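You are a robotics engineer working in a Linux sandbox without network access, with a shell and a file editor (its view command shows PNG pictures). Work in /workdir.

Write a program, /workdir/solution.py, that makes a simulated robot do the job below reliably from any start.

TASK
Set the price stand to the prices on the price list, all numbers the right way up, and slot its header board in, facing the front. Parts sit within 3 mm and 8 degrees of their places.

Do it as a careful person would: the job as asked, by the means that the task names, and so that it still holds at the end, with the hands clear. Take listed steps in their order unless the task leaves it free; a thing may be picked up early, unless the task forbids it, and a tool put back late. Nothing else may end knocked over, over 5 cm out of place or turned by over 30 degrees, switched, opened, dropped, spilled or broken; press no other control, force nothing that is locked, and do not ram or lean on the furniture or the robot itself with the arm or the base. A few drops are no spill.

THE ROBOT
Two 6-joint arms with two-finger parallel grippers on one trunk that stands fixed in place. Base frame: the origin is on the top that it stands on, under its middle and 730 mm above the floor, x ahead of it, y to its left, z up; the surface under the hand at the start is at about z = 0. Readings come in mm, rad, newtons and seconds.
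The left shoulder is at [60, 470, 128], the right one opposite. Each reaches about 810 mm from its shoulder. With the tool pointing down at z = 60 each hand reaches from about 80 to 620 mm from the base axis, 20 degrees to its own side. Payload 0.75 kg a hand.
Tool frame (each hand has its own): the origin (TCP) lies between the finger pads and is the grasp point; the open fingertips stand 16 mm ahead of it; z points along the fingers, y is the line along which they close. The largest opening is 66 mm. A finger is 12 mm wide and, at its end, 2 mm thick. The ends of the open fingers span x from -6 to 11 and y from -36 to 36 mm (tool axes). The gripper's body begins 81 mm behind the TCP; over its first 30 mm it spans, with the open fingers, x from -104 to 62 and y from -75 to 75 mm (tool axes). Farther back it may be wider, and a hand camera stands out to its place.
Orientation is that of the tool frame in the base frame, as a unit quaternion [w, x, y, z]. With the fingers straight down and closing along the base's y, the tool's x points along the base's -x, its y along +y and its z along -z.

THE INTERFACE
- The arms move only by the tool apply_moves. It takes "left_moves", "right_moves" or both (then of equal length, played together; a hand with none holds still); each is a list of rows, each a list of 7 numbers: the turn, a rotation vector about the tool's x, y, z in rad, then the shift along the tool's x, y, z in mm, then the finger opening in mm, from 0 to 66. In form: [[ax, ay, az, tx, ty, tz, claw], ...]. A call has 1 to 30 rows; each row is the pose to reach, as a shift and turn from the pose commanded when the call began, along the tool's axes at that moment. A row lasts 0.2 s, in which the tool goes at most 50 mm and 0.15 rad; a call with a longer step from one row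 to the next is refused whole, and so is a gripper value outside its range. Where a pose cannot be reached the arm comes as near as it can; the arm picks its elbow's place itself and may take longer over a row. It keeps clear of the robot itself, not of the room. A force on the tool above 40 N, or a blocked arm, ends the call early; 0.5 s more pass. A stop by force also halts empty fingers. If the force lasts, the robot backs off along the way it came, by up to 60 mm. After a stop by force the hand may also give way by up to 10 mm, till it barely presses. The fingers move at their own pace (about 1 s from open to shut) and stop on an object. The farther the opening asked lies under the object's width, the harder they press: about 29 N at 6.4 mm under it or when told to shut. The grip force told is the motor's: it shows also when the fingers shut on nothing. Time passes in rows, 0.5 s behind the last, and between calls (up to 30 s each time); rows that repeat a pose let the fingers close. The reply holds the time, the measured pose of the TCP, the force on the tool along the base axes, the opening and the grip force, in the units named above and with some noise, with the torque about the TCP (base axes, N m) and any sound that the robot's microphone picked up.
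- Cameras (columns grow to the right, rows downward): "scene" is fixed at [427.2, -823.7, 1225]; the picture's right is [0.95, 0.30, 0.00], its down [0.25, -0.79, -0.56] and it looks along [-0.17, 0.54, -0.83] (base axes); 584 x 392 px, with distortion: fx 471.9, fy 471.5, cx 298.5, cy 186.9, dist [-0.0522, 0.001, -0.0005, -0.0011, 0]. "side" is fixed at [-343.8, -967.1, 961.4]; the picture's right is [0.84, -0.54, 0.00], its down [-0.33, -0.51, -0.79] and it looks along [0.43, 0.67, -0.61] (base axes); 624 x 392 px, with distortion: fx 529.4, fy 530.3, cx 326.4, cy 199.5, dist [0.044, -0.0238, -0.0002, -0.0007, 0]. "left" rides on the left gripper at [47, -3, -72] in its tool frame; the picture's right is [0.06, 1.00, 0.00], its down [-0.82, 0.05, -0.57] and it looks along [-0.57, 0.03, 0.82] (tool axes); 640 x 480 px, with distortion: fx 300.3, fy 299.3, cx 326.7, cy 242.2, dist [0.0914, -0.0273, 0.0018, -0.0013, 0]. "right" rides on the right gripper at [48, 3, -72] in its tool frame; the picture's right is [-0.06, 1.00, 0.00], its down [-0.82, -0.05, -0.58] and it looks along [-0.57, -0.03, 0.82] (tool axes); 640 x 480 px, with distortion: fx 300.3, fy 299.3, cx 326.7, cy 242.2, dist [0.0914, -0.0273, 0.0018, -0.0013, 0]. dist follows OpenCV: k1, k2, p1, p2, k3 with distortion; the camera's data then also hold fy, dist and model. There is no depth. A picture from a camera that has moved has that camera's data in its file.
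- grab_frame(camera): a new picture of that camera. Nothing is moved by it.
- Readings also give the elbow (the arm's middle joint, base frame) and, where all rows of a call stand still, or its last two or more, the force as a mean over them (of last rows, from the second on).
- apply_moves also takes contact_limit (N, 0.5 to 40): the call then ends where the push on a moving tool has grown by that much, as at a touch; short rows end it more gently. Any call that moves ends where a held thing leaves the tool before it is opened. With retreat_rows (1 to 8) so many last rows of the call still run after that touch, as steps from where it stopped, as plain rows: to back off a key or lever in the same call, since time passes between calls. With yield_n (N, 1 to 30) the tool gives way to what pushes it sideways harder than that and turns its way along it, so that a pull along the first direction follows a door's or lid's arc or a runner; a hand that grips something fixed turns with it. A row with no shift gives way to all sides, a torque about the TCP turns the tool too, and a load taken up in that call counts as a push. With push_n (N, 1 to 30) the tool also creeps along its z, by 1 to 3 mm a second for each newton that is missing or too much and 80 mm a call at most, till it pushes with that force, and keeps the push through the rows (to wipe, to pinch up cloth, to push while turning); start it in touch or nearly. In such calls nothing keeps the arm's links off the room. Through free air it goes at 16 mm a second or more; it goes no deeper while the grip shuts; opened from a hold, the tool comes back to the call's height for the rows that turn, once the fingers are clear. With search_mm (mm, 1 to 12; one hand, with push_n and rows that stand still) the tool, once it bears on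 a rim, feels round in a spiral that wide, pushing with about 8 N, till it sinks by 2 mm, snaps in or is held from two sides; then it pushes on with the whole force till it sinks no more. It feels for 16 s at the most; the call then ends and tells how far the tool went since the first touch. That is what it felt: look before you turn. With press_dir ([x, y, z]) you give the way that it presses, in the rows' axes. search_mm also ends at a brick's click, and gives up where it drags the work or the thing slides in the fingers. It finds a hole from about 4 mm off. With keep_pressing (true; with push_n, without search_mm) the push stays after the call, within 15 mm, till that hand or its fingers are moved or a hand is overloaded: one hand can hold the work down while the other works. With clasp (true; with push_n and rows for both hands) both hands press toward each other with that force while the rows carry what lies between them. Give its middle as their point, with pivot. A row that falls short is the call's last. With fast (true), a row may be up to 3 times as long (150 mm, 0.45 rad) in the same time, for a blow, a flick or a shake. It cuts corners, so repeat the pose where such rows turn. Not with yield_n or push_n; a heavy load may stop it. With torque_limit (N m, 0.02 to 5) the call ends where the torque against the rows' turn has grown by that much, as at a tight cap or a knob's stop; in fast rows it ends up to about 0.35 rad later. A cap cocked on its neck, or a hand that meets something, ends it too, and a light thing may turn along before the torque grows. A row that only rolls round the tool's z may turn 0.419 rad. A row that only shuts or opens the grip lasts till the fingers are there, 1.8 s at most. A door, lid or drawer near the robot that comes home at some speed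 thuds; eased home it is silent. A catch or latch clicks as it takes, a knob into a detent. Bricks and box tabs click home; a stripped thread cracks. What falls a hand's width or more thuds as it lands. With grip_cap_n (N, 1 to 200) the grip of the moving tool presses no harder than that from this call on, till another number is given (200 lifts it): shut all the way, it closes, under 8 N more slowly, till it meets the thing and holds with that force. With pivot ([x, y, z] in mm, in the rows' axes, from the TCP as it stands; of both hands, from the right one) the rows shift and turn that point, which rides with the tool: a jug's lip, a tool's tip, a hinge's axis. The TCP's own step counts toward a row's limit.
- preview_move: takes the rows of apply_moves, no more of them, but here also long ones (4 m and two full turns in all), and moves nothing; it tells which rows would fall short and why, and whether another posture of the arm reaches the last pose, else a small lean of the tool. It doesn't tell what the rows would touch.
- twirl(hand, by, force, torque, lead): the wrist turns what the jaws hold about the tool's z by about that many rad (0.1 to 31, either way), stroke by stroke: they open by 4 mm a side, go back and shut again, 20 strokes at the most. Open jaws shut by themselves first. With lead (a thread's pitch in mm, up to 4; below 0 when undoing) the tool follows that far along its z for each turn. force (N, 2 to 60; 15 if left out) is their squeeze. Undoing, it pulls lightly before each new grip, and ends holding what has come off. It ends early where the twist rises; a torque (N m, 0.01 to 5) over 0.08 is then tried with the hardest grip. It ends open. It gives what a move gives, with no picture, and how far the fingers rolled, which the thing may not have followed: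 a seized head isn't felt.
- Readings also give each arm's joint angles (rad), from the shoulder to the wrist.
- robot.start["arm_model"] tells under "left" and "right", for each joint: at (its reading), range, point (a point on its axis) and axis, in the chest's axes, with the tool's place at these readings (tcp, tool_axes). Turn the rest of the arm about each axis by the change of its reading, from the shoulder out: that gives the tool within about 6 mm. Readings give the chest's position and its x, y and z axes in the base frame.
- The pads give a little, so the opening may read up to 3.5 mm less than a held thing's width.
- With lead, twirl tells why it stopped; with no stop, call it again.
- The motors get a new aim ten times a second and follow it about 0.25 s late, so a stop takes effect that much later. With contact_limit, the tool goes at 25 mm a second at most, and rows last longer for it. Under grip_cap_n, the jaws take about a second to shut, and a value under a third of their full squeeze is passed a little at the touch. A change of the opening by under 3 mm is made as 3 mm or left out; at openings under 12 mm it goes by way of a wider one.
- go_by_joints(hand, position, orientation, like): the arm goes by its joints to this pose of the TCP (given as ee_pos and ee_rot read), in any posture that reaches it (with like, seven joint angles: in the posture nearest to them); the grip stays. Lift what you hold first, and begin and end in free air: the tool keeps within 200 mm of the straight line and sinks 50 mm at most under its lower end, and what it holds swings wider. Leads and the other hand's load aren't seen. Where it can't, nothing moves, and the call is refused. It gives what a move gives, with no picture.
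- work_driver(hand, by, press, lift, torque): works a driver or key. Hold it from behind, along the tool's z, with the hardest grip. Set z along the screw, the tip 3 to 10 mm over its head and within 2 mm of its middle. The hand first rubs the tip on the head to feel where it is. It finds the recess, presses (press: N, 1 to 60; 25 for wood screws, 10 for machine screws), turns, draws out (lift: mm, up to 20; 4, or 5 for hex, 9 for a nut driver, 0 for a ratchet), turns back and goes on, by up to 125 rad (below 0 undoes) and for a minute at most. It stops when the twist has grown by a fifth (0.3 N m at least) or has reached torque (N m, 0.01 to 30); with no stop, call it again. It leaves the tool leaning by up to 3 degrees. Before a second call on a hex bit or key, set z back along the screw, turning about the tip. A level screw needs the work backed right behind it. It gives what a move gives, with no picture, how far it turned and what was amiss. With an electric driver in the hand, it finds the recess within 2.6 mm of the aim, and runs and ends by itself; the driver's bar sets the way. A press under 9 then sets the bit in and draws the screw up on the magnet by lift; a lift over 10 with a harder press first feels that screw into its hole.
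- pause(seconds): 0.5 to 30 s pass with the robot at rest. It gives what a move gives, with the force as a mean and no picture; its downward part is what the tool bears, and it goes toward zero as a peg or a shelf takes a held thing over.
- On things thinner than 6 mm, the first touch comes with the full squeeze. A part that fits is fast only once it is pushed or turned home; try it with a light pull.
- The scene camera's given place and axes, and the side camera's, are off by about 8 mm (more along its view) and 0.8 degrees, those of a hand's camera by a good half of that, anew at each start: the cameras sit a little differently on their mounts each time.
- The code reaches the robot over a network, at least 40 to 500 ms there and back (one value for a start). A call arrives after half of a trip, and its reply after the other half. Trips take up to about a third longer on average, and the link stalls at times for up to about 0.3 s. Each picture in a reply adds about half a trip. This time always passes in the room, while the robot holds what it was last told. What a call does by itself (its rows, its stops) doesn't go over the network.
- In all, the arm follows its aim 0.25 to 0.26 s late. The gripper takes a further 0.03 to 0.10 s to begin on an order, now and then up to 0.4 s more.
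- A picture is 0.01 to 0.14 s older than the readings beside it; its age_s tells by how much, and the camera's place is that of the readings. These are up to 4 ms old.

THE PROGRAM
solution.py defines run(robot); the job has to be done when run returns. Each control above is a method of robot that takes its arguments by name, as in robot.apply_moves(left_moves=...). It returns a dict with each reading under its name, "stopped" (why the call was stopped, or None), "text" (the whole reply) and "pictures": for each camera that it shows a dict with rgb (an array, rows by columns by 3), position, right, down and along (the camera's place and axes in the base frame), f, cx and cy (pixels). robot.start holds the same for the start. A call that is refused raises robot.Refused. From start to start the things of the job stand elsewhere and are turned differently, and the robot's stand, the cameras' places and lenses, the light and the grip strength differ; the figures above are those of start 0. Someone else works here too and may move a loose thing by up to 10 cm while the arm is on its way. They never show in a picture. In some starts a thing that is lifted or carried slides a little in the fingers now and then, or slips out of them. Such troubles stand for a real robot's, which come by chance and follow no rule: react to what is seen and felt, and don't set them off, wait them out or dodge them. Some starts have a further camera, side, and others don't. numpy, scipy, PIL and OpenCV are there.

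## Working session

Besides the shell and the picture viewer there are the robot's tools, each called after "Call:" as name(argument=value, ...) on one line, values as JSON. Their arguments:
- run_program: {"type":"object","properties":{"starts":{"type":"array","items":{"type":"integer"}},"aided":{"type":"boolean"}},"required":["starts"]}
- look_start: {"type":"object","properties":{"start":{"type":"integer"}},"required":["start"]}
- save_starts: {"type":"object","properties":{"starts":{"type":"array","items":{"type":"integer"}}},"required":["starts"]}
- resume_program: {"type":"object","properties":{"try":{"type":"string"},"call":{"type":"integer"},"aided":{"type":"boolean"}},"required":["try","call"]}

Start 0 reads:
time_s: 0.0
left_ee_pos: [395.4, 471.6, 266.7]
left_ee_rot: [-0.01, 0.0, 1.0, 0.0]
left_force: [-0.3, -0.5, -0.6]
left_wrist_torque: [-0.04, 0.01, 0.02]
left_gripper_width: 65.9
left_grasp_force: 0.1
left_joint angles: [-0.005, -0.059, 0.0, 1.511, 0.0, 1.709, -0.007]
left_elbow: [101.8, 470.1, 431.0]
right_ee_pos: [379.0, -461.4, 273.7]
right_ee_rot: [-0.01, 0.0, 1.0, -0.001]
right_force: [0.4, -0.4, 0.2]
right_wrist_torque: [-0.02, -0.02, 0.0]
right_gripper_width: 65.9
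right_grasp_force: 0.0
right_joint angles: [0.028, -0.112, 0.0, 1.546, -0.002, 1.728, 0.026]
right_elbow: [86.1, -469.1, 433.0]
chest position: [0.1, -0.0, 128.1]
chest axes: [[1.0, 0.0004, 0.0], [-0.0004, 1.0, 0.0], [0.0, 0.0, 1.0]]
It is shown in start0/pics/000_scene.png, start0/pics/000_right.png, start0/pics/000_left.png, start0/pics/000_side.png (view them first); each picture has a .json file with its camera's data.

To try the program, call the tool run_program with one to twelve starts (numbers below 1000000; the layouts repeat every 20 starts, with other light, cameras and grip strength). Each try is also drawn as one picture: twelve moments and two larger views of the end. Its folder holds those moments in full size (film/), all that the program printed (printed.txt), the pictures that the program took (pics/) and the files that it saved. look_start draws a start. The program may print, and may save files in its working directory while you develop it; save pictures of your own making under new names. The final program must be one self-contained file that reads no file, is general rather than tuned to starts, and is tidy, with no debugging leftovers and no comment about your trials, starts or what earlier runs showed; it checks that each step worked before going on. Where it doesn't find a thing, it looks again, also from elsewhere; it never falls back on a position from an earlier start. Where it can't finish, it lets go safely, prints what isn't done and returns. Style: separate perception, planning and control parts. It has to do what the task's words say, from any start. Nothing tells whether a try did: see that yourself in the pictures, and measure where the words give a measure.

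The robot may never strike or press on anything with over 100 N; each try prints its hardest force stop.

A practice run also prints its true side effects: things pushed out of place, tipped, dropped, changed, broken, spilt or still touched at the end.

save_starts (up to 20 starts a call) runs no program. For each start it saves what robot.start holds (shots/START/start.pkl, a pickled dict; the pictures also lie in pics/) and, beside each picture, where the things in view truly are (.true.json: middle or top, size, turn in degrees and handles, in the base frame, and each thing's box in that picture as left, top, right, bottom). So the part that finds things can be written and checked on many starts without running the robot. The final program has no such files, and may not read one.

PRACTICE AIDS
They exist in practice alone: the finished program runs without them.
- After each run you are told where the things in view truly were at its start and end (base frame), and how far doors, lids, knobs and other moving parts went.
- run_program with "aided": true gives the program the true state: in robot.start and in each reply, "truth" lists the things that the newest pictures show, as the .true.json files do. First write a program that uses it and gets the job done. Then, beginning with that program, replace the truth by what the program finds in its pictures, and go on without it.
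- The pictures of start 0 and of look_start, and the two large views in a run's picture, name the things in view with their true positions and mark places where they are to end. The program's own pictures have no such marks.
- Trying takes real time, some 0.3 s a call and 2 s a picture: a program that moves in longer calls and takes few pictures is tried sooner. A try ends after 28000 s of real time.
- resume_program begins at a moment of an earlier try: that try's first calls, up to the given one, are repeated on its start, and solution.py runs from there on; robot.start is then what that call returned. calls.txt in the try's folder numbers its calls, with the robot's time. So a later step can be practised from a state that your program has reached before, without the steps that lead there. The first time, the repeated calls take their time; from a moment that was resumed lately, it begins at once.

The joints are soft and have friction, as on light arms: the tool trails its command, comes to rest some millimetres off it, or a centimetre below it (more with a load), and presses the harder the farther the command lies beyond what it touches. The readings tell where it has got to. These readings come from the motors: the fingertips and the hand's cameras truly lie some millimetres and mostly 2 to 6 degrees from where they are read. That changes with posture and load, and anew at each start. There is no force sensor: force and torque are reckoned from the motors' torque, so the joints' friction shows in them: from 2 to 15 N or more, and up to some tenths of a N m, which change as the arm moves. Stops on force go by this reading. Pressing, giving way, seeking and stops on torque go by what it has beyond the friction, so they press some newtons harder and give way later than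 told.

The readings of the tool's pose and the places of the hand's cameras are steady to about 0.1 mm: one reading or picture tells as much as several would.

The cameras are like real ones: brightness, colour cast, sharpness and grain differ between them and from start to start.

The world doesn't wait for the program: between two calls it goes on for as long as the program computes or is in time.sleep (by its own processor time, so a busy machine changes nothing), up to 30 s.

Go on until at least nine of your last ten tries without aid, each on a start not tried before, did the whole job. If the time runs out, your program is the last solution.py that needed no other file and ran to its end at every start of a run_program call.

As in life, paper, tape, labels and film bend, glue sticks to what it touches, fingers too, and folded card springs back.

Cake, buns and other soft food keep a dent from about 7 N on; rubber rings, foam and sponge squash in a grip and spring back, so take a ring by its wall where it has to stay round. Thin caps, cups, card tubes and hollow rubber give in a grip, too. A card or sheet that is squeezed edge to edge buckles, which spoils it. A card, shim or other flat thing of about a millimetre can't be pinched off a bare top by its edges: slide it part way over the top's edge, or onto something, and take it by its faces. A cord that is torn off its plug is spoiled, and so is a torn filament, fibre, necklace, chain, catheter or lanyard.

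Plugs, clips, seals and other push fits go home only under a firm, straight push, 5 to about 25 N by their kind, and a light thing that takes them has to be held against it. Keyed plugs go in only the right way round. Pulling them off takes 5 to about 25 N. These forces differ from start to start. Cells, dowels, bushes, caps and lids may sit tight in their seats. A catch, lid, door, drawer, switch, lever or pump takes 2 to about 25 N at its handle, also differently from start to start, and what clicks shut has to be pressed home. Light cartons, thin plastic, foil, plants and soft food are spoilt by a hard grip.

```bash
cd /workdir; ls -laR . | head -50; for f in start0/pics/*.json; do echo $f; cat $f; echo; done; nproc; free -g; python3 -c "import cv2, numpy, scipy; print(cv2.__version__, numpy.__version__, scipy.__version__)"; pip list 2>/dev/null
```

```text
.:
total 16
drwxr-xr-x  4 agent agent 4096 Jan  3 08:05 .
drwxr-xr-x 22 root  root  4096 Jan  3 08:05 ..
drwxr-xr-x  2 agent agent 4096 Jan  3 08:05 pics
drwxr-xr-x  3 agent agent 4096 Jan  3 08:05 start0

./pics:
total 8
drwxr-xr-x 2 agent agent 4096 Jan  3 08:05 .
drwxr-xr-x 4 agent agent 4096 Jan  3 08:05 ..

./start0:
total 12
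drwxr-xr-x 3 agent agent 4096 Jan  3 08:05 .
drwxr-xr-x 4 agent agent 4096 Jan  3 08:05 ..
drwxr-xr-x 2 agent agent 4096 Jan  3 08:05 pics

./start0/pics:
total 1376
drwxr-xr-x 2 agent agent   4096 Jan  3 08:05 .
drwxr-xr-x 3 agent agent   4096 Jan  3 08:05 ..
-rw-r--r-- 1 agent agent    274 Jan  1  1970 000_left.json
-rw-r--r-- 1 agent agent 349639 Jan  1  1970 000_left.png
-rw-r--r-- 1 agent agent    275 Jan  1  1970 000_right.json
-rw-r--r-- 1 agent agent 331939 Jan  1  1970 000_right.png
-rw-r--r-- 1 agent agent    274 Jan  1  1970 000_scene.json
-rw-r--r-- 1 agent agent 320320 Jan  1  1970 000_scene.png
-rw-r--r-- 1 agent agent    276 Jan  1  1970 000_side.json
-rw-r--r-- 1 agent agent 370534 Jan  1  1970 000_side.png
start0/pics/000_left.json
{"position": [349.3, 468.1, 340.0], "right": [-0.0572, 0.9984, 0.0017], "down": [0.8281, 0.0465, 0.5586], "along": [0.5576, 0.0334, -0.8294], "f": 300.3, "cx": 326.7, "cy": 242.2, "fy": 299.3, "dist": [0.0914, -0.0273, 0.0018, -0.0013, 0], "model": "radial", "age_s": 0.021}
start0/pics/000_right.json
{"position": [333.2, -458.0, 345.7], "right": [0.0607, 0.9982, -0.0031], "down": [0.8286, -0.0487, 0.5579], "along": [0.5566, -0.0364, -0.83], "f": 300.3, "cx": 326.7, "cy": 242.2, "fy": 299.3, "dist": [0.0914, -0.0273, 0.0018, -0.0013, 0], "model": "radial", "age_s": 0.025}
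start0/pics/000_scene.json
{"position": [427.2, -823.7, 1225.0], "right": [0.9529, 0.3032, 0.0], "down": [0.2505, -0.7875, -0.563], "along": [-0.1707, 0.5365, -0.8264], "f": 471.9, "cx": 298.5, "cy": 186.9, "fy": 471.5, "dist": [-0.0522, 0.001, -0.0005, -0.0011, 0], "model": "radial", "age_s": 0.097}
start0/pics/000_side.json
{"position": [-343.8, -967.1, 961.4], "right": [0.8441, -0.5362, 0.0], "down": [-0.3254, -0.5123, -0.7948], "along": [0.4262, 0.6708, -0.6069], "f": 529.4, "cx": 326.4, "cy": 199.5, "fy": 530.3, "dist": [0.044, -0.0238, -0.0002, -0.0007, 0], "model": "radial", "age_s": 0.077}
2
               total        used        free      shared  buff/cache   available
Mem:               3           0           3           0           0           3
Swap:              0           0           0
4.12.0 2.3.5 1.16.1
```

View /workdir/start0/pics/000_scene.png

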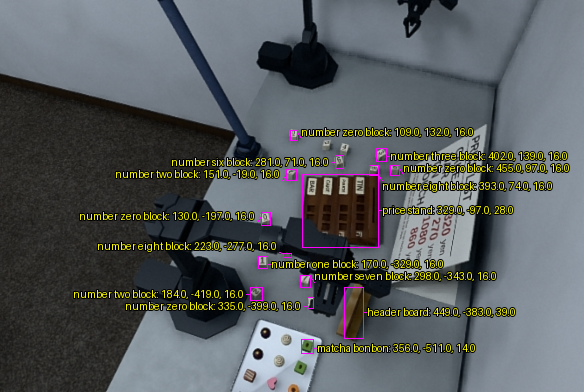

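View /workdir/start0/pics/000_right.png

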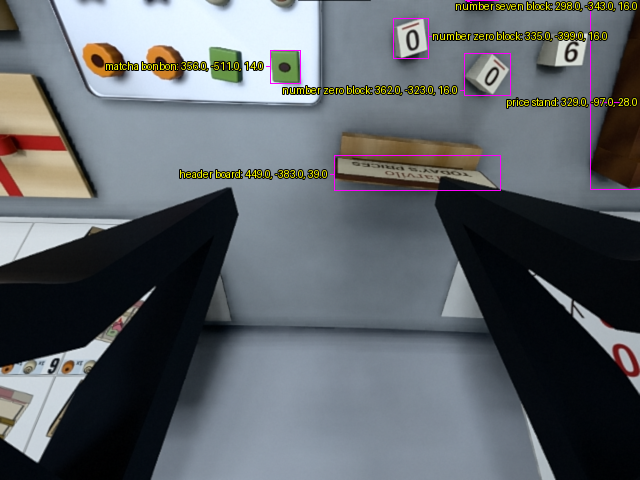

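View /workdir/start0/pics/000_left.png

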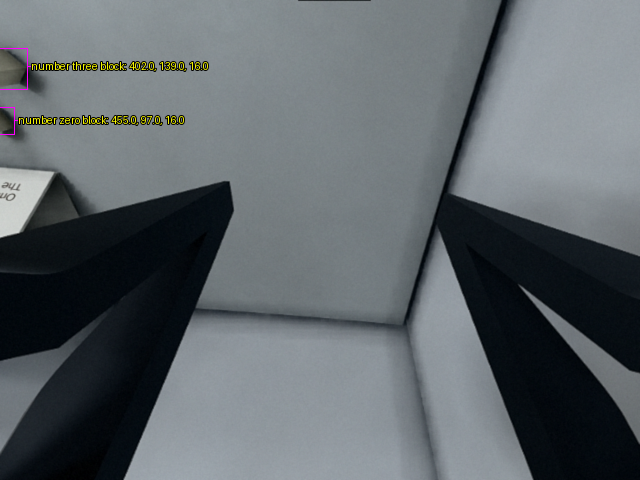

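View /workdir/start0/pics/000_side.png

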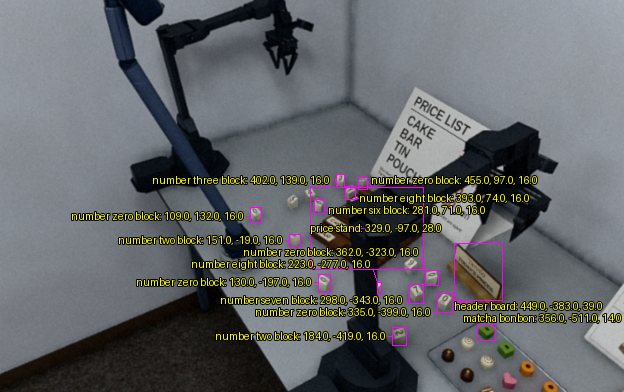

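Call:
save_starts(starts=[0,1,2,3,4,5,6,7,8,9,10,11,12,13,14,15,16,17,18,19])

```text
shots/0: start.pkl, pics/000_scene.true.json, pics/000_right.true.json, pics/000_left.true.json, pics/000_side.true.json
shots/1: start.pkl, pics/000_scene.true.json, pics/000_right.true.json, pics/000_left.true.json, pics/000_side.true.json
shots/2: start.pkl, pics/000_scene.true.json, pics/000_right.true.json, pics/000_left.true.json, pics/000_side.true.json
shots/3: start.pkl, pics/000_scene.true.json, pics/000_right.true.json, pics/000_left.true.json, pics/000_side.true.json
shots/4: start.pkl, pics/000_scene.true.json, pics/000_right.true.json, pics/000_left.true.json, pics/000_side.true.json
shots/5: start.pkl, pics/000_scene.true.json, pics/000_right.true.json, pics/000_left.true.json, pics/000_side.true.json
shots/6: start.pkl, pics/000_scene.true.json, pics/000_right.true.json, pics/000_left.true.json, pics/000_side.true.json
shots/7: start.pkl, pics/000_scene.true.json, pics/000_right.true.json, pics/000_left.true.json, pics/000_side.true.json
shots/8: start.pkl, pics/000_scene.true.json, pics/000_right.true.json, pics/000_left.true.json, pics/000_side.true.json
shots/9: start.pkl, pics/000_scene.true.json, pics/000_right.true.json, pics/000_left.true.json, pics/000_side.true.json
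shots/10: start.pkl, pics/000_scene.true.json, pics/000_right.true.json, pics/000_left.true.json, pics/000_side.true.json
shots/11: start.pkl, pics/000_scene.true.json, pics/000_right.true.json, pics/000_left.true.json, pics/000_side.true.json
shots/12: start.pkl, pics/000_scene.true.json, pics/000_right.true.json, pics/000_left.true.json, pics/000_side.true.json
shots/13: start.pkl, pics/000_scene.true.json, pics/000_right.true.json, pics/000_left.true.json, pics/000_side.true.json
shots/14: start.pkl, pics/000_scene.true.json, pics/000_right.true.json, pics/000_left.true.json, pics/000_side.true.json
shots/15: start.pkl, pics/000_scene.true.json, pics/000_right.true.json, pics/000_left.true.json, pics/000_side.true.json
shots/16: start.pkl, pics/000_scene.true.json, pics/000_right.true.json, pics/000_left.true.json, pics/000_side.true.json
shots/17: start.pkl, pics/000_scene.true.json, pics/000_right.true.json, pics/000_left.true.json, pics/000_side.true.json
shots/18: start.pkl, pics/000_scene.true.json, pics/000_right.true.json, pics/000_left.true.json, pics/000_side.true.json
shots/19: start.pkl, pics/000_scene.true.json, pics/000_right.true.json, pics/000_left.true.json, pics/000_side.true.json
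```

```bash
cd /workdir; mkdir -p v dev; cat > dev/mont.py <<'E'
import cv2, numpy as np, sys
def mont(ims, cols, scale=1.0, labels=None, interp=cv2.INTER_CUBIC):
    ims=[cv2.resize(i,None,fx=scale,fy=scale,interpolation=interp if scale>1 else cv2.INTER_AREA) if scale!=1 else i for i in ims]
    ims=[cv2.cvtColor(i,cv2.COLOR_GRAY2BGR) if i.ndim==2 else i for i in ims]
    h=max(i.shape[0] for i in ims); w=max(i.shape[1] for i in ims)
    rows=(len(ims)+cols-1)//cols
    M=np.zeros((rows*h,cols*w,3),np.uint8)
    for k,i in enumerate(ims):
        r,c=divmod(k,cols)
        M[r*h:r*h+i.shape[0],c*w:c*w+i.shape[1]]=i
        if labels: cv2.putText(M,str(labels[k]),(c*w+2,r*h+12),0,0.42,(0,255,255),1)
    return M
E
python3 -c "
import sys; sys.path.insert(0,'dev')
from mont import *
for b in range(0,20,6):
    ids=range(b,min(20,b+6))
    cv2.imwrite(f'v/sc{b}.png',mont([cv2.imread(f'shots/{i}/pics/000_scene.png') for i in ids],3,1,list(ids)))
import json
for i in range(20):
    t=json.load(open(f'shots/{i}/pics/000_scene.true.json'))['things']
    print(i,[(a['name'],a['centre'],a['size'],a['yaw']) for a in t if 'number' not in a['name']], set(tuple(a['size']) for a in t if 'number' in a['name']), len(t))
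"; ls $(dirname $(python3 -c "import numpy;print(numpy.__path__[0])"))
```

```text
0 [('price stand', [329.0, -97.0, 28.0], [216.0, 218.0, 56.0], -78.0), ('header board', [449.0, -383.0, 39.0], [160.0, 5.0, 62.0], -95.0), ('matcha bonbon', [356.0, -511.0, 14.0], [25.0, 25.0, 20.0], -90.0)] {(22.0, 22.0, 32.0)} 16
1 [('price stand', [355.0, 11.0, 28.0], [216.0, 218.0, 56.0], 175.0), ('header board', [433.0, -233.0, 39.0], [160.0, 5.0, 62.0], -79.0)] {(22.0, 22.0, 32.0)} 16
2 [('price stand', [275.0, -7.0, 28.0], [216.0, 218.0, 56.0], -80.0), ('header board', [528.0, -222.0, 39.0], [160.0, 5.0, 62.0], -58.0)] {(22.0, 22.0, 32.0)} 16
3 [('price stand', [336.0, 52.0, 28.0], [216.0, 218.0, 56.0], -79.0), ('header board', [427.0, -226.0, 39.0], [160.0, 5.0, 62.0], -98.0)] {(22.0, 22.0, 32.0)} 16
4 [('price stand', [349.0, 39.0, 28.0], [216.0, 218.0, 56.0], 8.0), ('header board', [424.0, -207.0, 39.0], [160.0, 5.0, 62.0], -81.0)] {(22.0, 22.0, 32.0)} 16
5 [('price stand', [291.0, 90.0, 28.0], [216.0, 218.0, 56.0], -83.0), ('header board', [515.0, -130.0, 39.0], [160.0, 5.0, 62.0], -115.0)] {(22.0, 22.0, 32.0)} 16
6 [('price stand', [343.0, 0.0, 28.0], [216.0, 218.0, 56.0], -102.0), ('header board', [436.0, -271.0, 39.0], [160.0, 5.0, 62.0], -89.0)] {(22.0, 22.0, 32.0)} 16
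7 [('price stand', [345.0, 5.0, 28.0], [216.0, 218.0, 56.0], 171.0), ('header board', [422.0, -240.0, 39.0], [160.0, 5.0, 62.0], -100.0)] {(22.0, 22.0, 32.0)} 16
8 [('price stand', [332.0, -87.0, 28.0], [216.0, 218.0, 56.0], -93.0), ('header board', [426.0, -365.0, 39.0], [160.0, 5.0, 62.0], -86.0)] {(22.0, 22.0, 32.0)} 16
9 [('price stand', [324.0, -1.0, 28.0], [216.0, 218.0, 56.0], -72.0), ('header board', [413.0, -273.0, 39.0], [160.0, 5.0, 62.0], -83.0)] {(22.0, 22.0, 32.0)} 16
10 [('price stand', [315.0, -9.0, 28.0], [216.0, 218.0, 56.0], -7.0), ('header board', [436.0, -282.0, 39.0], [160.0, 5.0, 62.0], -86.0)] {(22.0, 22.0, 32.0)} 16
11 [('price stand', [343.0, 14.0, 28.0], [216.0, 218.0, 56.0], 177.0), ('header board', [418.0, -251.0, 39.0], [160.0, 5.0, 62.0], -82.0)] {(22.0, 22.0, 32.0)} 16
12 [('price stand', [363.0, 64.0, 28.0], [216.0, 218.0, 56.0], -95.0), ('header board', [434.0, -215.0, 39.0], [160.0, 5.0, 62.0], -122.0)] {(22.0, 22.0, 32.0)} 16
13 [('price stand', [344.0, 3.0, 28.0], [216.0, 218.0, 56.0], -77.0), ('header board', [435.0, -257.0, 39.0], [160.0, 5.0, 62.0], -90.0)] {(22.0, 22.0, 32.0)} 16
14 [('price stand', [357.0, -11.0, 28.0], [216.0, 218.0, 56.0], 83.0), ('header board', [418.0, -254.0, 39.0], [160.0, 5.0, 62.0], -90.0), ('header holder', [418.0, -254.0, 9.0], [150.0, 50.0, 18.0], -90.0)] {(22.0, 22.0, 32.0)} 16
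15 [('price stand', [264.0, -6.0, 28.0], [216.0, 218.0, 56.0], -78.0), ('header board', [458.0, -271.0, 39.0], [160.0, 5.0, 62.0], -107.0)] {(22.0, 22.0, 32.0)} 16
16 [('price stand', [299.0, -13.0, 28.0], [216.0, 218.0, 56.0], -99.0), ('header board', [418.0, -271.0, 39.0], [160.0, 5.0, 62.0], -104.0)] {(22.0, 22.0, 32.0)} 16
17 [('price stand', [327.0, 6.0, 28.0], [216.0, 218.0, 56.0], 169.0), ('header board', [426.0, -260.0, 39.0], [160.0, 5.0, 62.0], -89.0)] {(22.0, 22.0, 32.0)} 16
18 [('price stand', [274.0, 109.0, 28.0], [216.0, 218.0, 56.0], -97.0), ('header board', [416.0, -167.0, 39.0], [160.0, 5.0, 62.0], -85.0)] {(22.0, 22.0, 32.0)} 16
19 [('price stand', [280.0, -110.0, 28.0], [216.0, 218.0, 56.0], -81.0), ('header board', [406.0, -373.0, 39.0], [160.0, 5.0, 62.0], -95.0), ('header holder', [406.0, -373.0, 9.0], [150.0, 50.0, 18.0], -95.0)] {(22.0, 22.0, 32.0)} 16
OpenGL
PIL
__pycache__
absl
absl_py-2.2.2.dist-info
etils
etils-1.12.0.dist-info
fsspec
fsspec-2024.12.0.dist-info
glfw
glfw-2.10.0.dist-info
importlib_resources
importlib_resources-6.4.4.dist-info
mujoco
mujoco-3.10.0.dist-info
mujoco.libs
numpy
numpy-2.3.5.dist-info
numpy.libs
pillow-12.3.0.dist-info
pillow.libs
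pyopengl-3.1.10.dist-info
scipy
scipy-1.16.1.dist-info
scipy.libs
typing_extensions-4.15.0.dist-info
typing_extensions.py
zipp
zipp-3.21.0.dist-info
```

View /workdir/v/sc0.png

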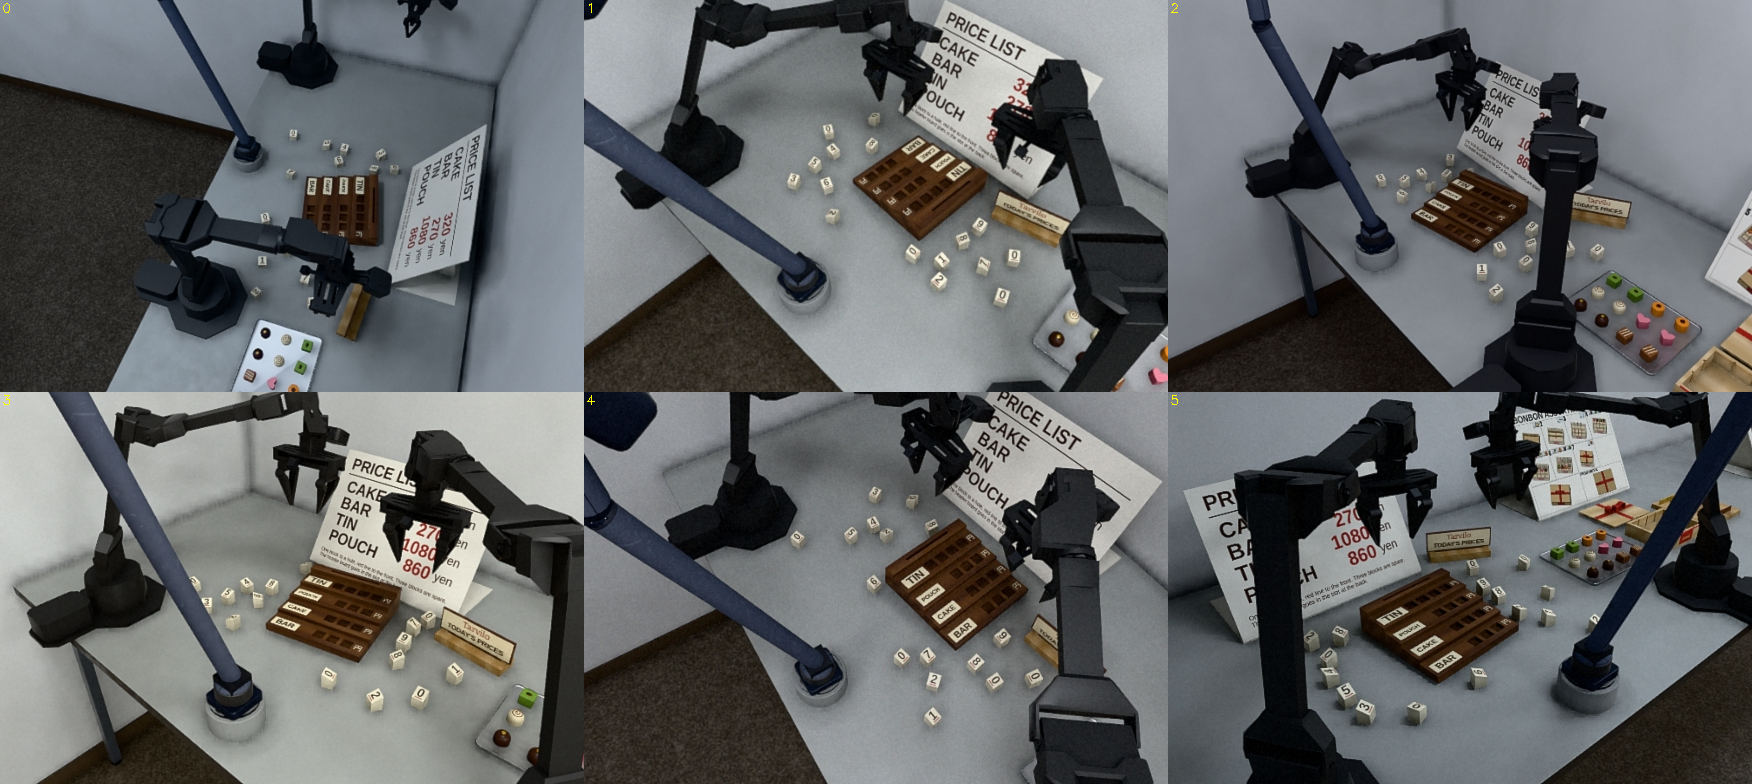

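View /workdir/v/sc6.png

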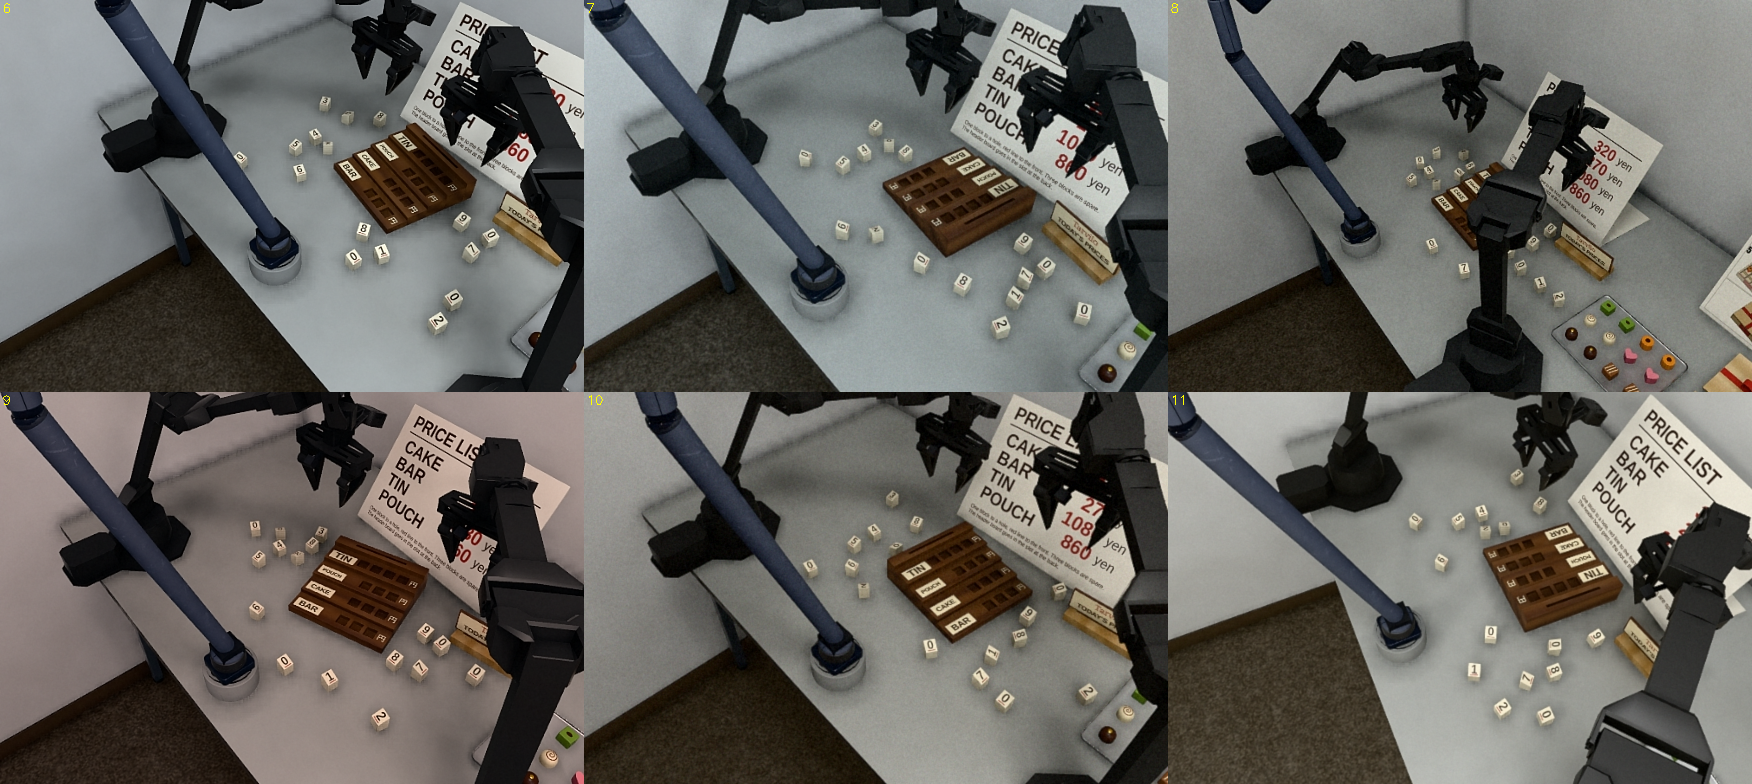

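View /workdir/v/sc12.png

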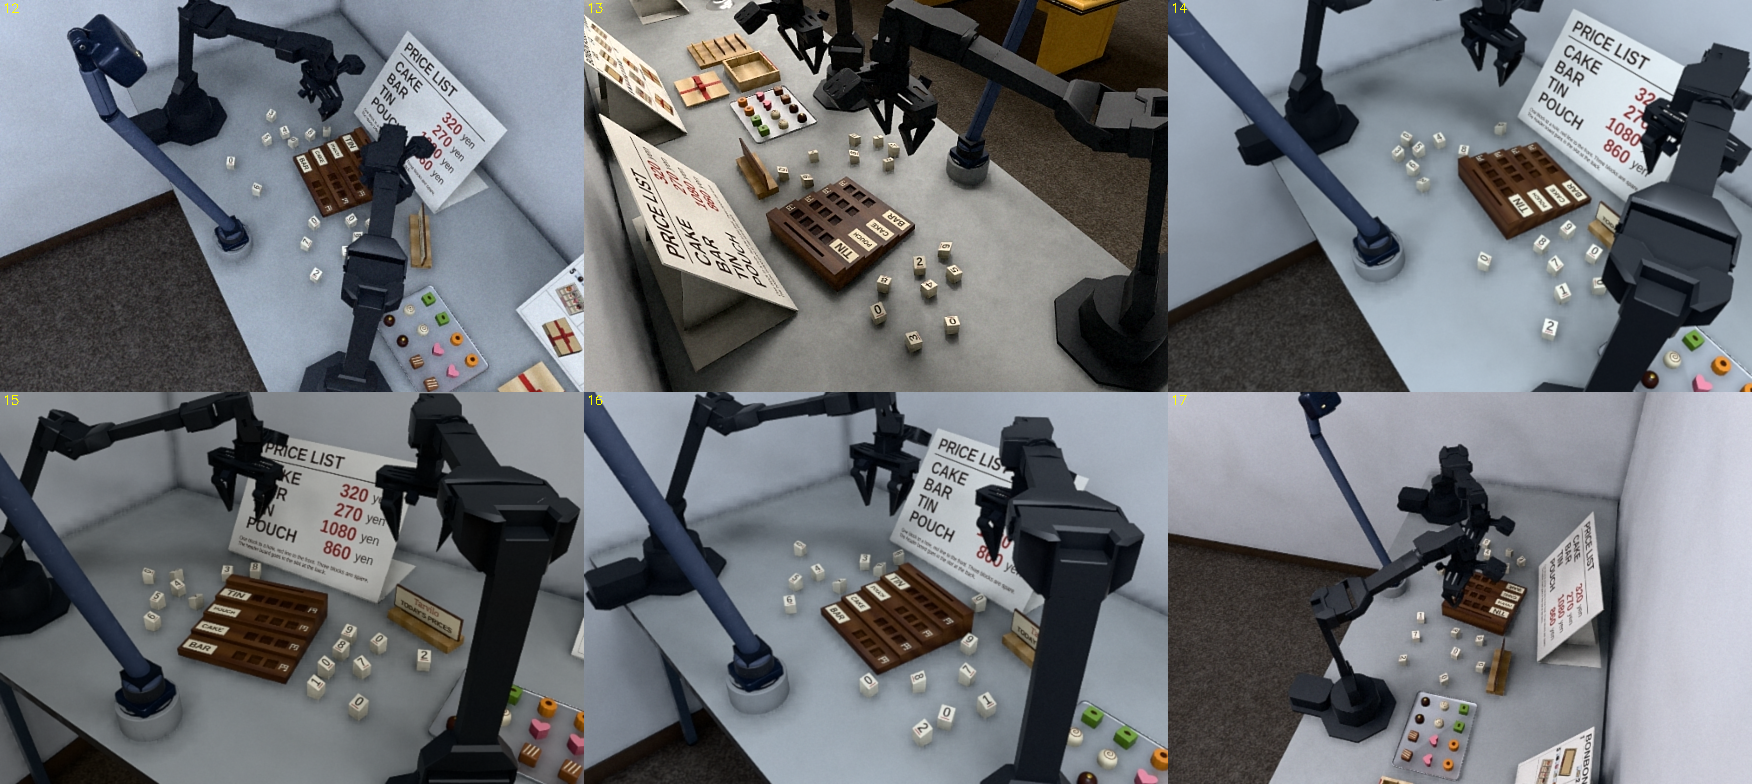

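```bash
cd /workdir; python3 -c "
import pickle,json,numpy as np
for i in range(20):
    s=pickle.load(open(f'shots/{i}/start.pkl','rb'))
    print(i,s['left_ee_pos'],s['right_ee_pos'],s['chest position'],s['arm_model']['left']['point'][0],s['arm_model']['right']['point'][0],[(c,p['rgb'].shape[:2],p['f']) for c,p in s['pictures'].items()], s['pictures']['scene']['position'])
"
```

```text
0 [395.4, 471.6, 266.7] [379.0, -461.4, 273.7] [0.1, -0.0, 128.1] [60.0, 470.0, -48.0] [60.0, -470.0, -48.0] [('scene', (392, 584), 471.9), ('right', (480, 640), 300.3), ('left', (480, 640), 300.3), ('side', (392, 624), 529.4)] [ 427.2 -823.7 1225. ]
1 [343.0, 79.4, 220.5] [361.1, -208.4, 222.9] [-0.0, 0.2, 128.0] [60.0, 470.0, -48.0] [60.0, -470.0, -48.0] [('scene', (392, 584), 446.0), ('right', (480, 640), 300.3), ('left', (480, 640), 300.3), ('side', (392, 624), 529.4)] [-189.2 -378.7  814.5]
2 [284.8, 46.7, 264.8] [342.9, -238.1, 221.4] [0.2, 0.1, 127.8] [60.0, 470.0, -48.0] [60.0, -470.0, -48.0] [('scene', (392, 584), 520.8), ('right', (480, 640), 300.3), ('left', (480, 640), 300.3), ('side', (392, 624), 492.2)] [-441.4 -868.   790.6]
3 [330.6, 125.3, 256.7] [327.5, -127.6, 221.4] [0.1, 0.0, 128.1] [60.0, 470.0, -48.0] [60.0, -470.0, -48.0] [('scene', (392, 584), 490.5), ('right', (480, 640), 300.3), ('left', (480, 640), 300.3), ('side', (392, 624), 428.8)] [-363.7 -465.9  627.3]
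4 [325.1, 138.2, 255.9] [323.4, -141.4, 266.4] [-0.0, -0.1, 128.0] [60.0, 470.0, -48.0] [60.0, -470.0, -48.0] [('scene', (392, 584), 496.8), ('right', (480, 640), 300.3), ('left', (480, 640), 300.3), ('side', (392, 624), 501.0)] [-101.1 -383.3  890.3]
5 [318.4, 153.2, 220.9] [334.4, -108.1, 220.6] [-0.0, 0.2, 128.3] [60.0, 470.0, -48.0] [60.0, -470.0, -48.0] [('scene', (392, 584), 520.8), ('right', (480, 640), 300.3), ('left', (480, 640), 300.3), ('side', (392, 624), 388.7)] [-381.6  563.9  608.7]
6 [339.7, 93.4, 220.0] [318.5, -149.9, 221.1] [-0.1, -0.1, 128.0] [60.0, 470.0, -48.0] [60.0, -470.0, -48.0] [('scene', (392, 584), 492.9), ('right', (480, 640), 300.3), ('left', (480, 640), 300.3), ('side', (392, 624), 529.4)] [-299.2 -462.1  783.4]
7 [342.8, 81.8, 221.0] [297.9, -191.1, 281.3] [0.0, 0.0, 128.1] [60.0, 470.0, -48.0] [60.0, -470.0, -48.0] [('scene', (392, 584), 520.8), ('right', (480, 640), 300.3), ('left', (480, 640), 300.3), ('side', (392, 624), 529.4)] [-257.5 -460.2  773.1]
8 [349.2, 45.1, 219.0] [339.3, -313.7, 273.6] [-0.2, 0.0, 128.0] [60.0, 470.0, -48.0] [60.0, -470.0, -48.0] [('scene', (392, 584), 520.8), ('right', (480, 640), 300.3), ('left', (480, 640), 300.3), ('side', (392, 624), 514.6)] [-313.4 -903.2  973.4]
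9 [282.6, 57.3, 265.8] [363.2, -204.3, 221.4] [-0.1, -0.1, 128.1] [60.0, 470.0, -48.0] [60.0, -470.0, -48.0] [('scene', (392, 584), 502.9), ('right', (480, 640), 300.3), ('left', (480, 640), 300.3), ('side', (392, 624), 492.0)] [-244.2 -513.3  779.5]
10 [343.4, 78.6, 220.7] [283.1, -213.3, 313.0] [0.1, -0.2, 128.0] [60.0, 470.0, -48.0] [60.0, -470.0, -48.0] [('scene', (392, 584), 520.8), ('right', (480, 640), 300.3), ('left', (480, 640), 300.3), ('side', (392, 624), 502.8)] [-297.2 -469.3  806.4]
11 [335.9, 107.0, 220.9] [336.0, -248.9, 247.8] [0.1, -0.1, 127.8] [60.0, 470.0, -48.0] [60.0, -470.0, -48.0] [('scene', (392, 584), 485.0), ('right', (480, 640), 300.3), ('left', (480, 640), 300.3), ('side', (392, 624), 413.8)] [ -77.5 -464.5  871.8]
12 [319.8, 148.2, 220.9] [315.9, -155.5, 220.8] [0.0, -0.0, 128.0] [60.0, 470.0, -48.0] [60.0, -470.0, -48.0] [('scene', (392, 584), 520.8), ('right', (480, 640), 300.3), ('left', (480, 640), 300.3), ('side', (392, 624), 529.4)] [-157.4 -647.9 1176. ]
13 [272.0, 99.2, 275.9] [288.4, -205.3, 283.3] [0.1, 0.1, 128.2] [60.0, 470.0, -48.0] [60.0, -470.0, -48.0] [('scene', (392, 584), 440.1), ('right', (480, 640), 300.3), ('left', (480, 640), 300.3), ('side', (392, 624), 415.7)] [587.9 570.  700.4]
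14 [336.9, 105.1, 263.5] [390.1, -301.1, 254.6] [-0.1, -0.1, 128.0] [60.0, 470.0, -48.0] [60.0, -470.0, -48.0] [('scene', (392, 584), 459.8), ('right', (480, 640), 300.3), ('left', (480, 640), 300.3), ('side', (392, 624), 460.6)] [-158.5 -529.1  744.1]
15 [344.8, 72.9, 219.7] [362.8, -274.5, 247.5] [0.1, -0.1, 127.9] [60.0, 470.0, -48.0] [60.0, -470.0, -48.0] [('scene', (392, 584), 520.8), ('right', (480, 640), 300.3), ('left', (480, 640), 300.3), ('side', (392, 624), 529.4)] [-357.7 -531.4  627.2]
16 [344.1, 73.6, 220.4] [352.4, -223.4, 222.4] [-0.0, 0.1, 128.0] [60.0, 470.0, -48.0] [60.0, -470.0, -48.0] [('scene', (392, 584), 513.1), ('right', (480, 640), 300.3), ('left', (480, 640), 300.3), ('side', (392, 624), 370.5)] [-258.2 -610.2  624.4]
17 [286.5, 18.7, 220.7] [314.7, -276.6, 332.5] [0.2, -0.1, 128.1] [60.0, 470.0, -48.0] [60.0, -470.0, -48.0] [('scene', (392, 584), 520.8), ('right', (480, 640), 300.3), ('left', (480, 640), 300.3), ('side', (392, 624), 420.3)] [  556.5 -1145.9  1308.6]
18 [326.2, 262.0, 269.7] [281.5, -55.9, 275.0] [-0.0, -0.0, 127.8] [60.0, 470.0, -48.0] [60.0, -470.0, -48.0] [('scene', (392, 584), 444.9), ('right', (480, 640), 300.3), ('left', (480, 640), 300.3), ('side', (392, 624), 529.4)] [ 522.9 -525.6  709.3]
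19 [394.7, 472.1, 235.0] [390.3, -433.2, 242.7] [-0.0, -0.0, 128.1] [60.0, 470.0, -48.0] [60.0, -470.0, -48.0] [('scene', (392, 584), 520.8), ('right', (480, 640), 300.3), ('left', (480, 640), 300.3), ('side', (392, 624), 446.4)] [-275.5  416.6  954.4]
```

```bash
cd /workdir; python3 -c "
import sys; sys.path.insert(0,'dev')
from mont import *
cv2.imwrite('v/a.png',mont([cv2.imread(f'shots/{i}/pics/000_{c}.png') for i,c in [(2,'left'),(9,'left'),(17,'left'),(18,'right'),(13,'right'),(3,'right')]],3,1))
import json
for i in range(20):
    t={}
    for c in ['scene','left','right','side']:
        for a in json.load(open(f'shots/{i}/pics/000_{c}.true.json'))['things']:
            t[tuple(a['centre'])]=a
    print(i,[(a['name'].split()[1],int(a['centre'][0]),int(a['centre'][1]),int(a['yaw'])) for a in t.values() if 'number' in a['name']], len(t))
"
```

```text
0 [('two', 184, -419, -116), ('seven', 298, -343, 0), ('zero', 335, -399, -75), ('three', 402, 139, -47), ('two', 151, -19, 171), ('zero', 130, -197, 35), ('eight', 393, 74, -100), ('six', 281, 71, 38), ('zero', 109, 132, 12), ('one', 170, -329, 18), ('zero', 455, 97, -162), ('eight', 223, -277, -74), ('zero', 362, -323, -123)] 16
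1 [('two', 185, -182, -98), ('seven', 274, -226, 22), ('zero', 241, -291, -69), ('three', 158, 222, -68), ('two', 153, 86, -161), ('zero', 199, -105, 11), ('eight', 363, 169, -91), ('six', 202, 156, -23), ('zero', 324, 285, -31), ('one', 225, -159, -3), ('zero', 439, 235, -166), ('eight', 293, -159, -124), ('zero', 330, -261, -57), ('nine', 345, -165, -89)] 16
2 [('two', 126, -278, -97), ('seven', 357, -275, -11), ('zero', 401, -326, -96), ('three', 403, 242, -46), ('two', 269, 158, -175), ('zero', 230, -175, -9), ('eight', 337, 174, -86), ('six', 178, 163, 26), ('zero', 175, 271, -9), ('one', 146, -208, -38), ('zero', 400, 150, 172), ('eight', 298, -209, -123), ('zero', 242, -248, -99), ('nine', 345, -165, -89)] 16
3 [('two', 176, -160, -122), ('seven', 402, -104, -2), ('zero', 231, -217, -88), ('three', 169, 281, -46), ('two', 170, 196, -171), ('zero', 167, -67, 18), ('eight', 319, 227, -81), ('six', 262, 214, 47), ('zero', 206, 375, 0), ('one', 327, -236, -8), ('zero', 443, 227, 174), ('eight', 292, -132, -128), ('zero', 444, -115, -113), ('nine', 345, -115, -89)] 16
4 [('two', 176, -118, -51), ('seven', 197, -70, 10), ('zero', 272, -181, -94), ('three', 340, 355, -66), ('two', 296, 235, -175), ('zero', 153, -46, 19), ('eight', 395, 197, -105), ('six', 199, 131, 14), ('zero', 117, 329, 26), ('one', 135, -174, 12), ('zero', 406, 292, -150), ('eight', 266, -131, -84), ('zero', 340, -215, -103), ('nine', 345, -115, -89)] 16
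5 [('two', 104, -149, -78), ('seven', 179, -95, -21), ('zero', 370, -211, -65), ('three', 174, 319, -51), ('two', 396, 310, -172), ('zero', 230, -62, 5), ('eight', 376, 259, -50), ('six', 129, 128, -19), ('zero', 127, 255, 27), ('one', 246, -163, 15), ('zero', 327, 308, -174), ('eight', 299, -68, -93), ('zero', 424, -100, -106), ('nine', 345, -65, -89)] 16
6 [('two', 134, -284, -105), ('seven', 299, -226, 2), ('zero', 190, -271, -105), ('three', 388, 311, -60), ('two', 286, 181, 139), ('zero', 113, -96, 0), ('eight', 452, 177, -88), ('six', 180, 152, -18), ('zero', 101, 270, 19), ('one', 163, -120, -18), ('zero', 398, 235, -168), ('eight', 173, -59, -60), ('zero', 355, -226, -110), ('nine', 345, -165, -89)] 16
7 [('two', 177, -250, -118), ('seven', 285, -216, 22), ('zero', 300, -325, -61), ('three', 360, 276, -87), ('two', 156, 34, 160), ('zero', 172, -73, 23), ('eight', 351, 164, -95), ('six', 113, 81, 40), ('zero', 179, 296, 42), ('one', 240, -230, 14), ('zero', 347, 213, 138), ('eight', 193, -153, -78), ('zero', 330, -227, -96), ('four', 285, 225, -2)] 16
8 [('two', 280, -429, -122), ('seven', 154, -237, -21), ('zero', 411, -257, -89), ('three', 354, 194, -113), ('two', 276, 71, 144), ('zero', 135, -126, -8), ('eight', 395, 73, -104), ('six', 352, 66, 17), ('zero', 287, 179, -24), ('one', 273, -375, -18), ('zero', 418, 140, -176), ('eight', 280, -250, -104), ('zero', 270, -308, -112), ('four', 285, 125, -2)] 16
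9 [('two', 140, -242, -104), ('seven', 269, -217, 6), ('zero', 339, -290, -89), ('three', 393, 201, -68), ('two', 298, 174, 176), ('zero', 88, -47, 1), ('eight', 349, 183, -91), ('six', 128, 97, 20), ('zero', 285, 323, -28), ('one', 128, -127, -5), ('zero', 324, 272, 150), ('eight', 250, -172, -88), ('zero', 345, -205, -100), ('nine', 345, -165, -89)] 16
10 [('two', 279, -344, -106), ('seven', 166, -197, 2), ('zero', 161, -255, -91), ('three', 401, 290, -90), ('two', 153, 109, 145), ('zero', 147, -90, -29), ('eight', 376, 180, -71), ('six', 175, 172, 28), ('zero', 107, 230, -6), ('one', 220, -178, 23), ('zero', 285, 153, -179), ('eight', 290, -186, -128), ('zero', 447, -167, -126), ('four', 285, 225, -2)] 16
11 [('two', 114, -214, -84), ('seven', 179, -185, 47), ('zero', 176, -259, -96), ('three', 418, 298, -83), ('two', 269, 173, 159), ('zero', 162, -70, -28), ('eight', 422, 191, -70), ('six', 144, 132, 41), ('zero', 136, 265, 35), ('one', 98, -129, -29), ('zero', 314, 166, 161), ('eight', 233, -192, -100), ('zero', 262, -146, -119), ('four', 285, 225, -2)] 16
12 [('two', 144, -181, -64), ('seven', 165, -91, 36), ('zero', 258, -226, -75), ('three', 279, 355, -64), ('two', 400, 224, 150), ('zero', 212, -45, 17), ('eight', 348, 232, -76), ('six', 125, 123, 46), ('zero', 97, 241, -33), ('one', 243, -160, -24), ('zero', 290, 231, -165), ('eight', 290, -135, -127), ('zero', 302, -83, -90), ('nine', 345, -115, -89)] 16
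13 [('two', 111, -152, -90), ('seven', 292, -241, -12), ('zero', 173, -241, -71), ('three', 369, 295, -97), ('two', 270, 175, 152), ('zero', 153, -113, -10), ('eight', 348, 172, -51), ('six', 205, 171, 36), ('zero', 296, 305, -27), ('one', 125, -204, -13), ('zero', 391, 219, 174), ('eight', 210, -181, -111), ('zero', 381, -220, -106), ('nine', 345, -165, -89)] 16
14 [('two', 168, -307, -55), ('seven', 265, -216, 7), ('zero', 303, -295, -132), ('three', 177, 241, -85), ('two', 174, 120, -172), ('zero', 161, -129, 37), ('eight', 308, 153, -47), ('six', 181, 176, 22), ('zero', 222, 277, 33), ('one', 235, -268, -11), ('zero', 439, 178, -159), ('eight', 277, -163, -82), ('zero', 345, -239, -77)] 16
15 [('two', 354, -312, -66), ('seven', 277, -230, -14), ('zero', 190, -270, -103), ('three', 390, 175, -61), ('two', 271, 158, 174), ('zero', 242, -178, 0), ('eight', 435, 130, -62), ('six', 169, 178, 14), ('zero', 285, 318, 35), ('one', 191, -190, 2), ('zero', 323, 269, 169), ('eight', 298, -175, -99), ('zero', 351, -224, -110), ('nine', 345, -165, -89)] 16
16 [('two', 132, -253, -102), ('seven', 281, -216, 12), ('zero', 182, -257, -64), ('three', 394, 189, -49), ('two', 291, 153, -172), ('zero', 138, -123, 3), ('eight', 469, 155, -123), ('six', 169, 162, -26), ('zero', 319, 345, 27), ('one', 249, -283, -9), ('zero', 399, 144, -157), ('eight', 206, -171, -125), ('zero', 463, -92, -115), ('nine', 345, -165, -89)] 16
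17 [('two', 138, -291, -86), ('seven', 148, -197, 20), ('zero', 276, -330, -60), ('three', 411, 216, -50), ('two', 292, 172, 169), ('zero', 285, -232, -18), ('eight', 365, 171, -82), ('six', 144, 110, -14), ('zero', 270, 280, -21), ('one', 140, -120, 11), ('zero', 361, 257, 163), ('eight', 264, -153, -110), ('zero', 369, -261, -99), ('nine', 345, -165, -89)] 16
18 [('two', 287, -231, -60), ('seven', 293, -135, -16), ('zero', 330, -185, -110), ('three', 411, 260, -89), ('two', 283, 267, -176), ('zero', 106, 32, -15), ('eight', 465, 259, -59), ('six', 166, 264, 31), ('zero', 342, 276, -14), ('one', 234, -71, -23), ('zero', 417, 330, 147), ('eight', 291, -50, -98), ('zero', 242, -128, -95), ('nine', 345, -65, -89)] 16
19 [('two', 335, -368, -90), ('seven', 292, -307, 13), ('zero', 177, -277, -66), ('three', 329, 233, -45), ('two', 387, 101, -163), ('zero', 119, -201, 0), ('eight', 279, 47, -114), ('six', 199, 75, 20), ('zero', 255, 239, 3), ('one', 114, -291, -6), ('zero', 332, 62, 141), ('eight', 239, -289, -107), ('zero', 441, -242, -89)] 16
```

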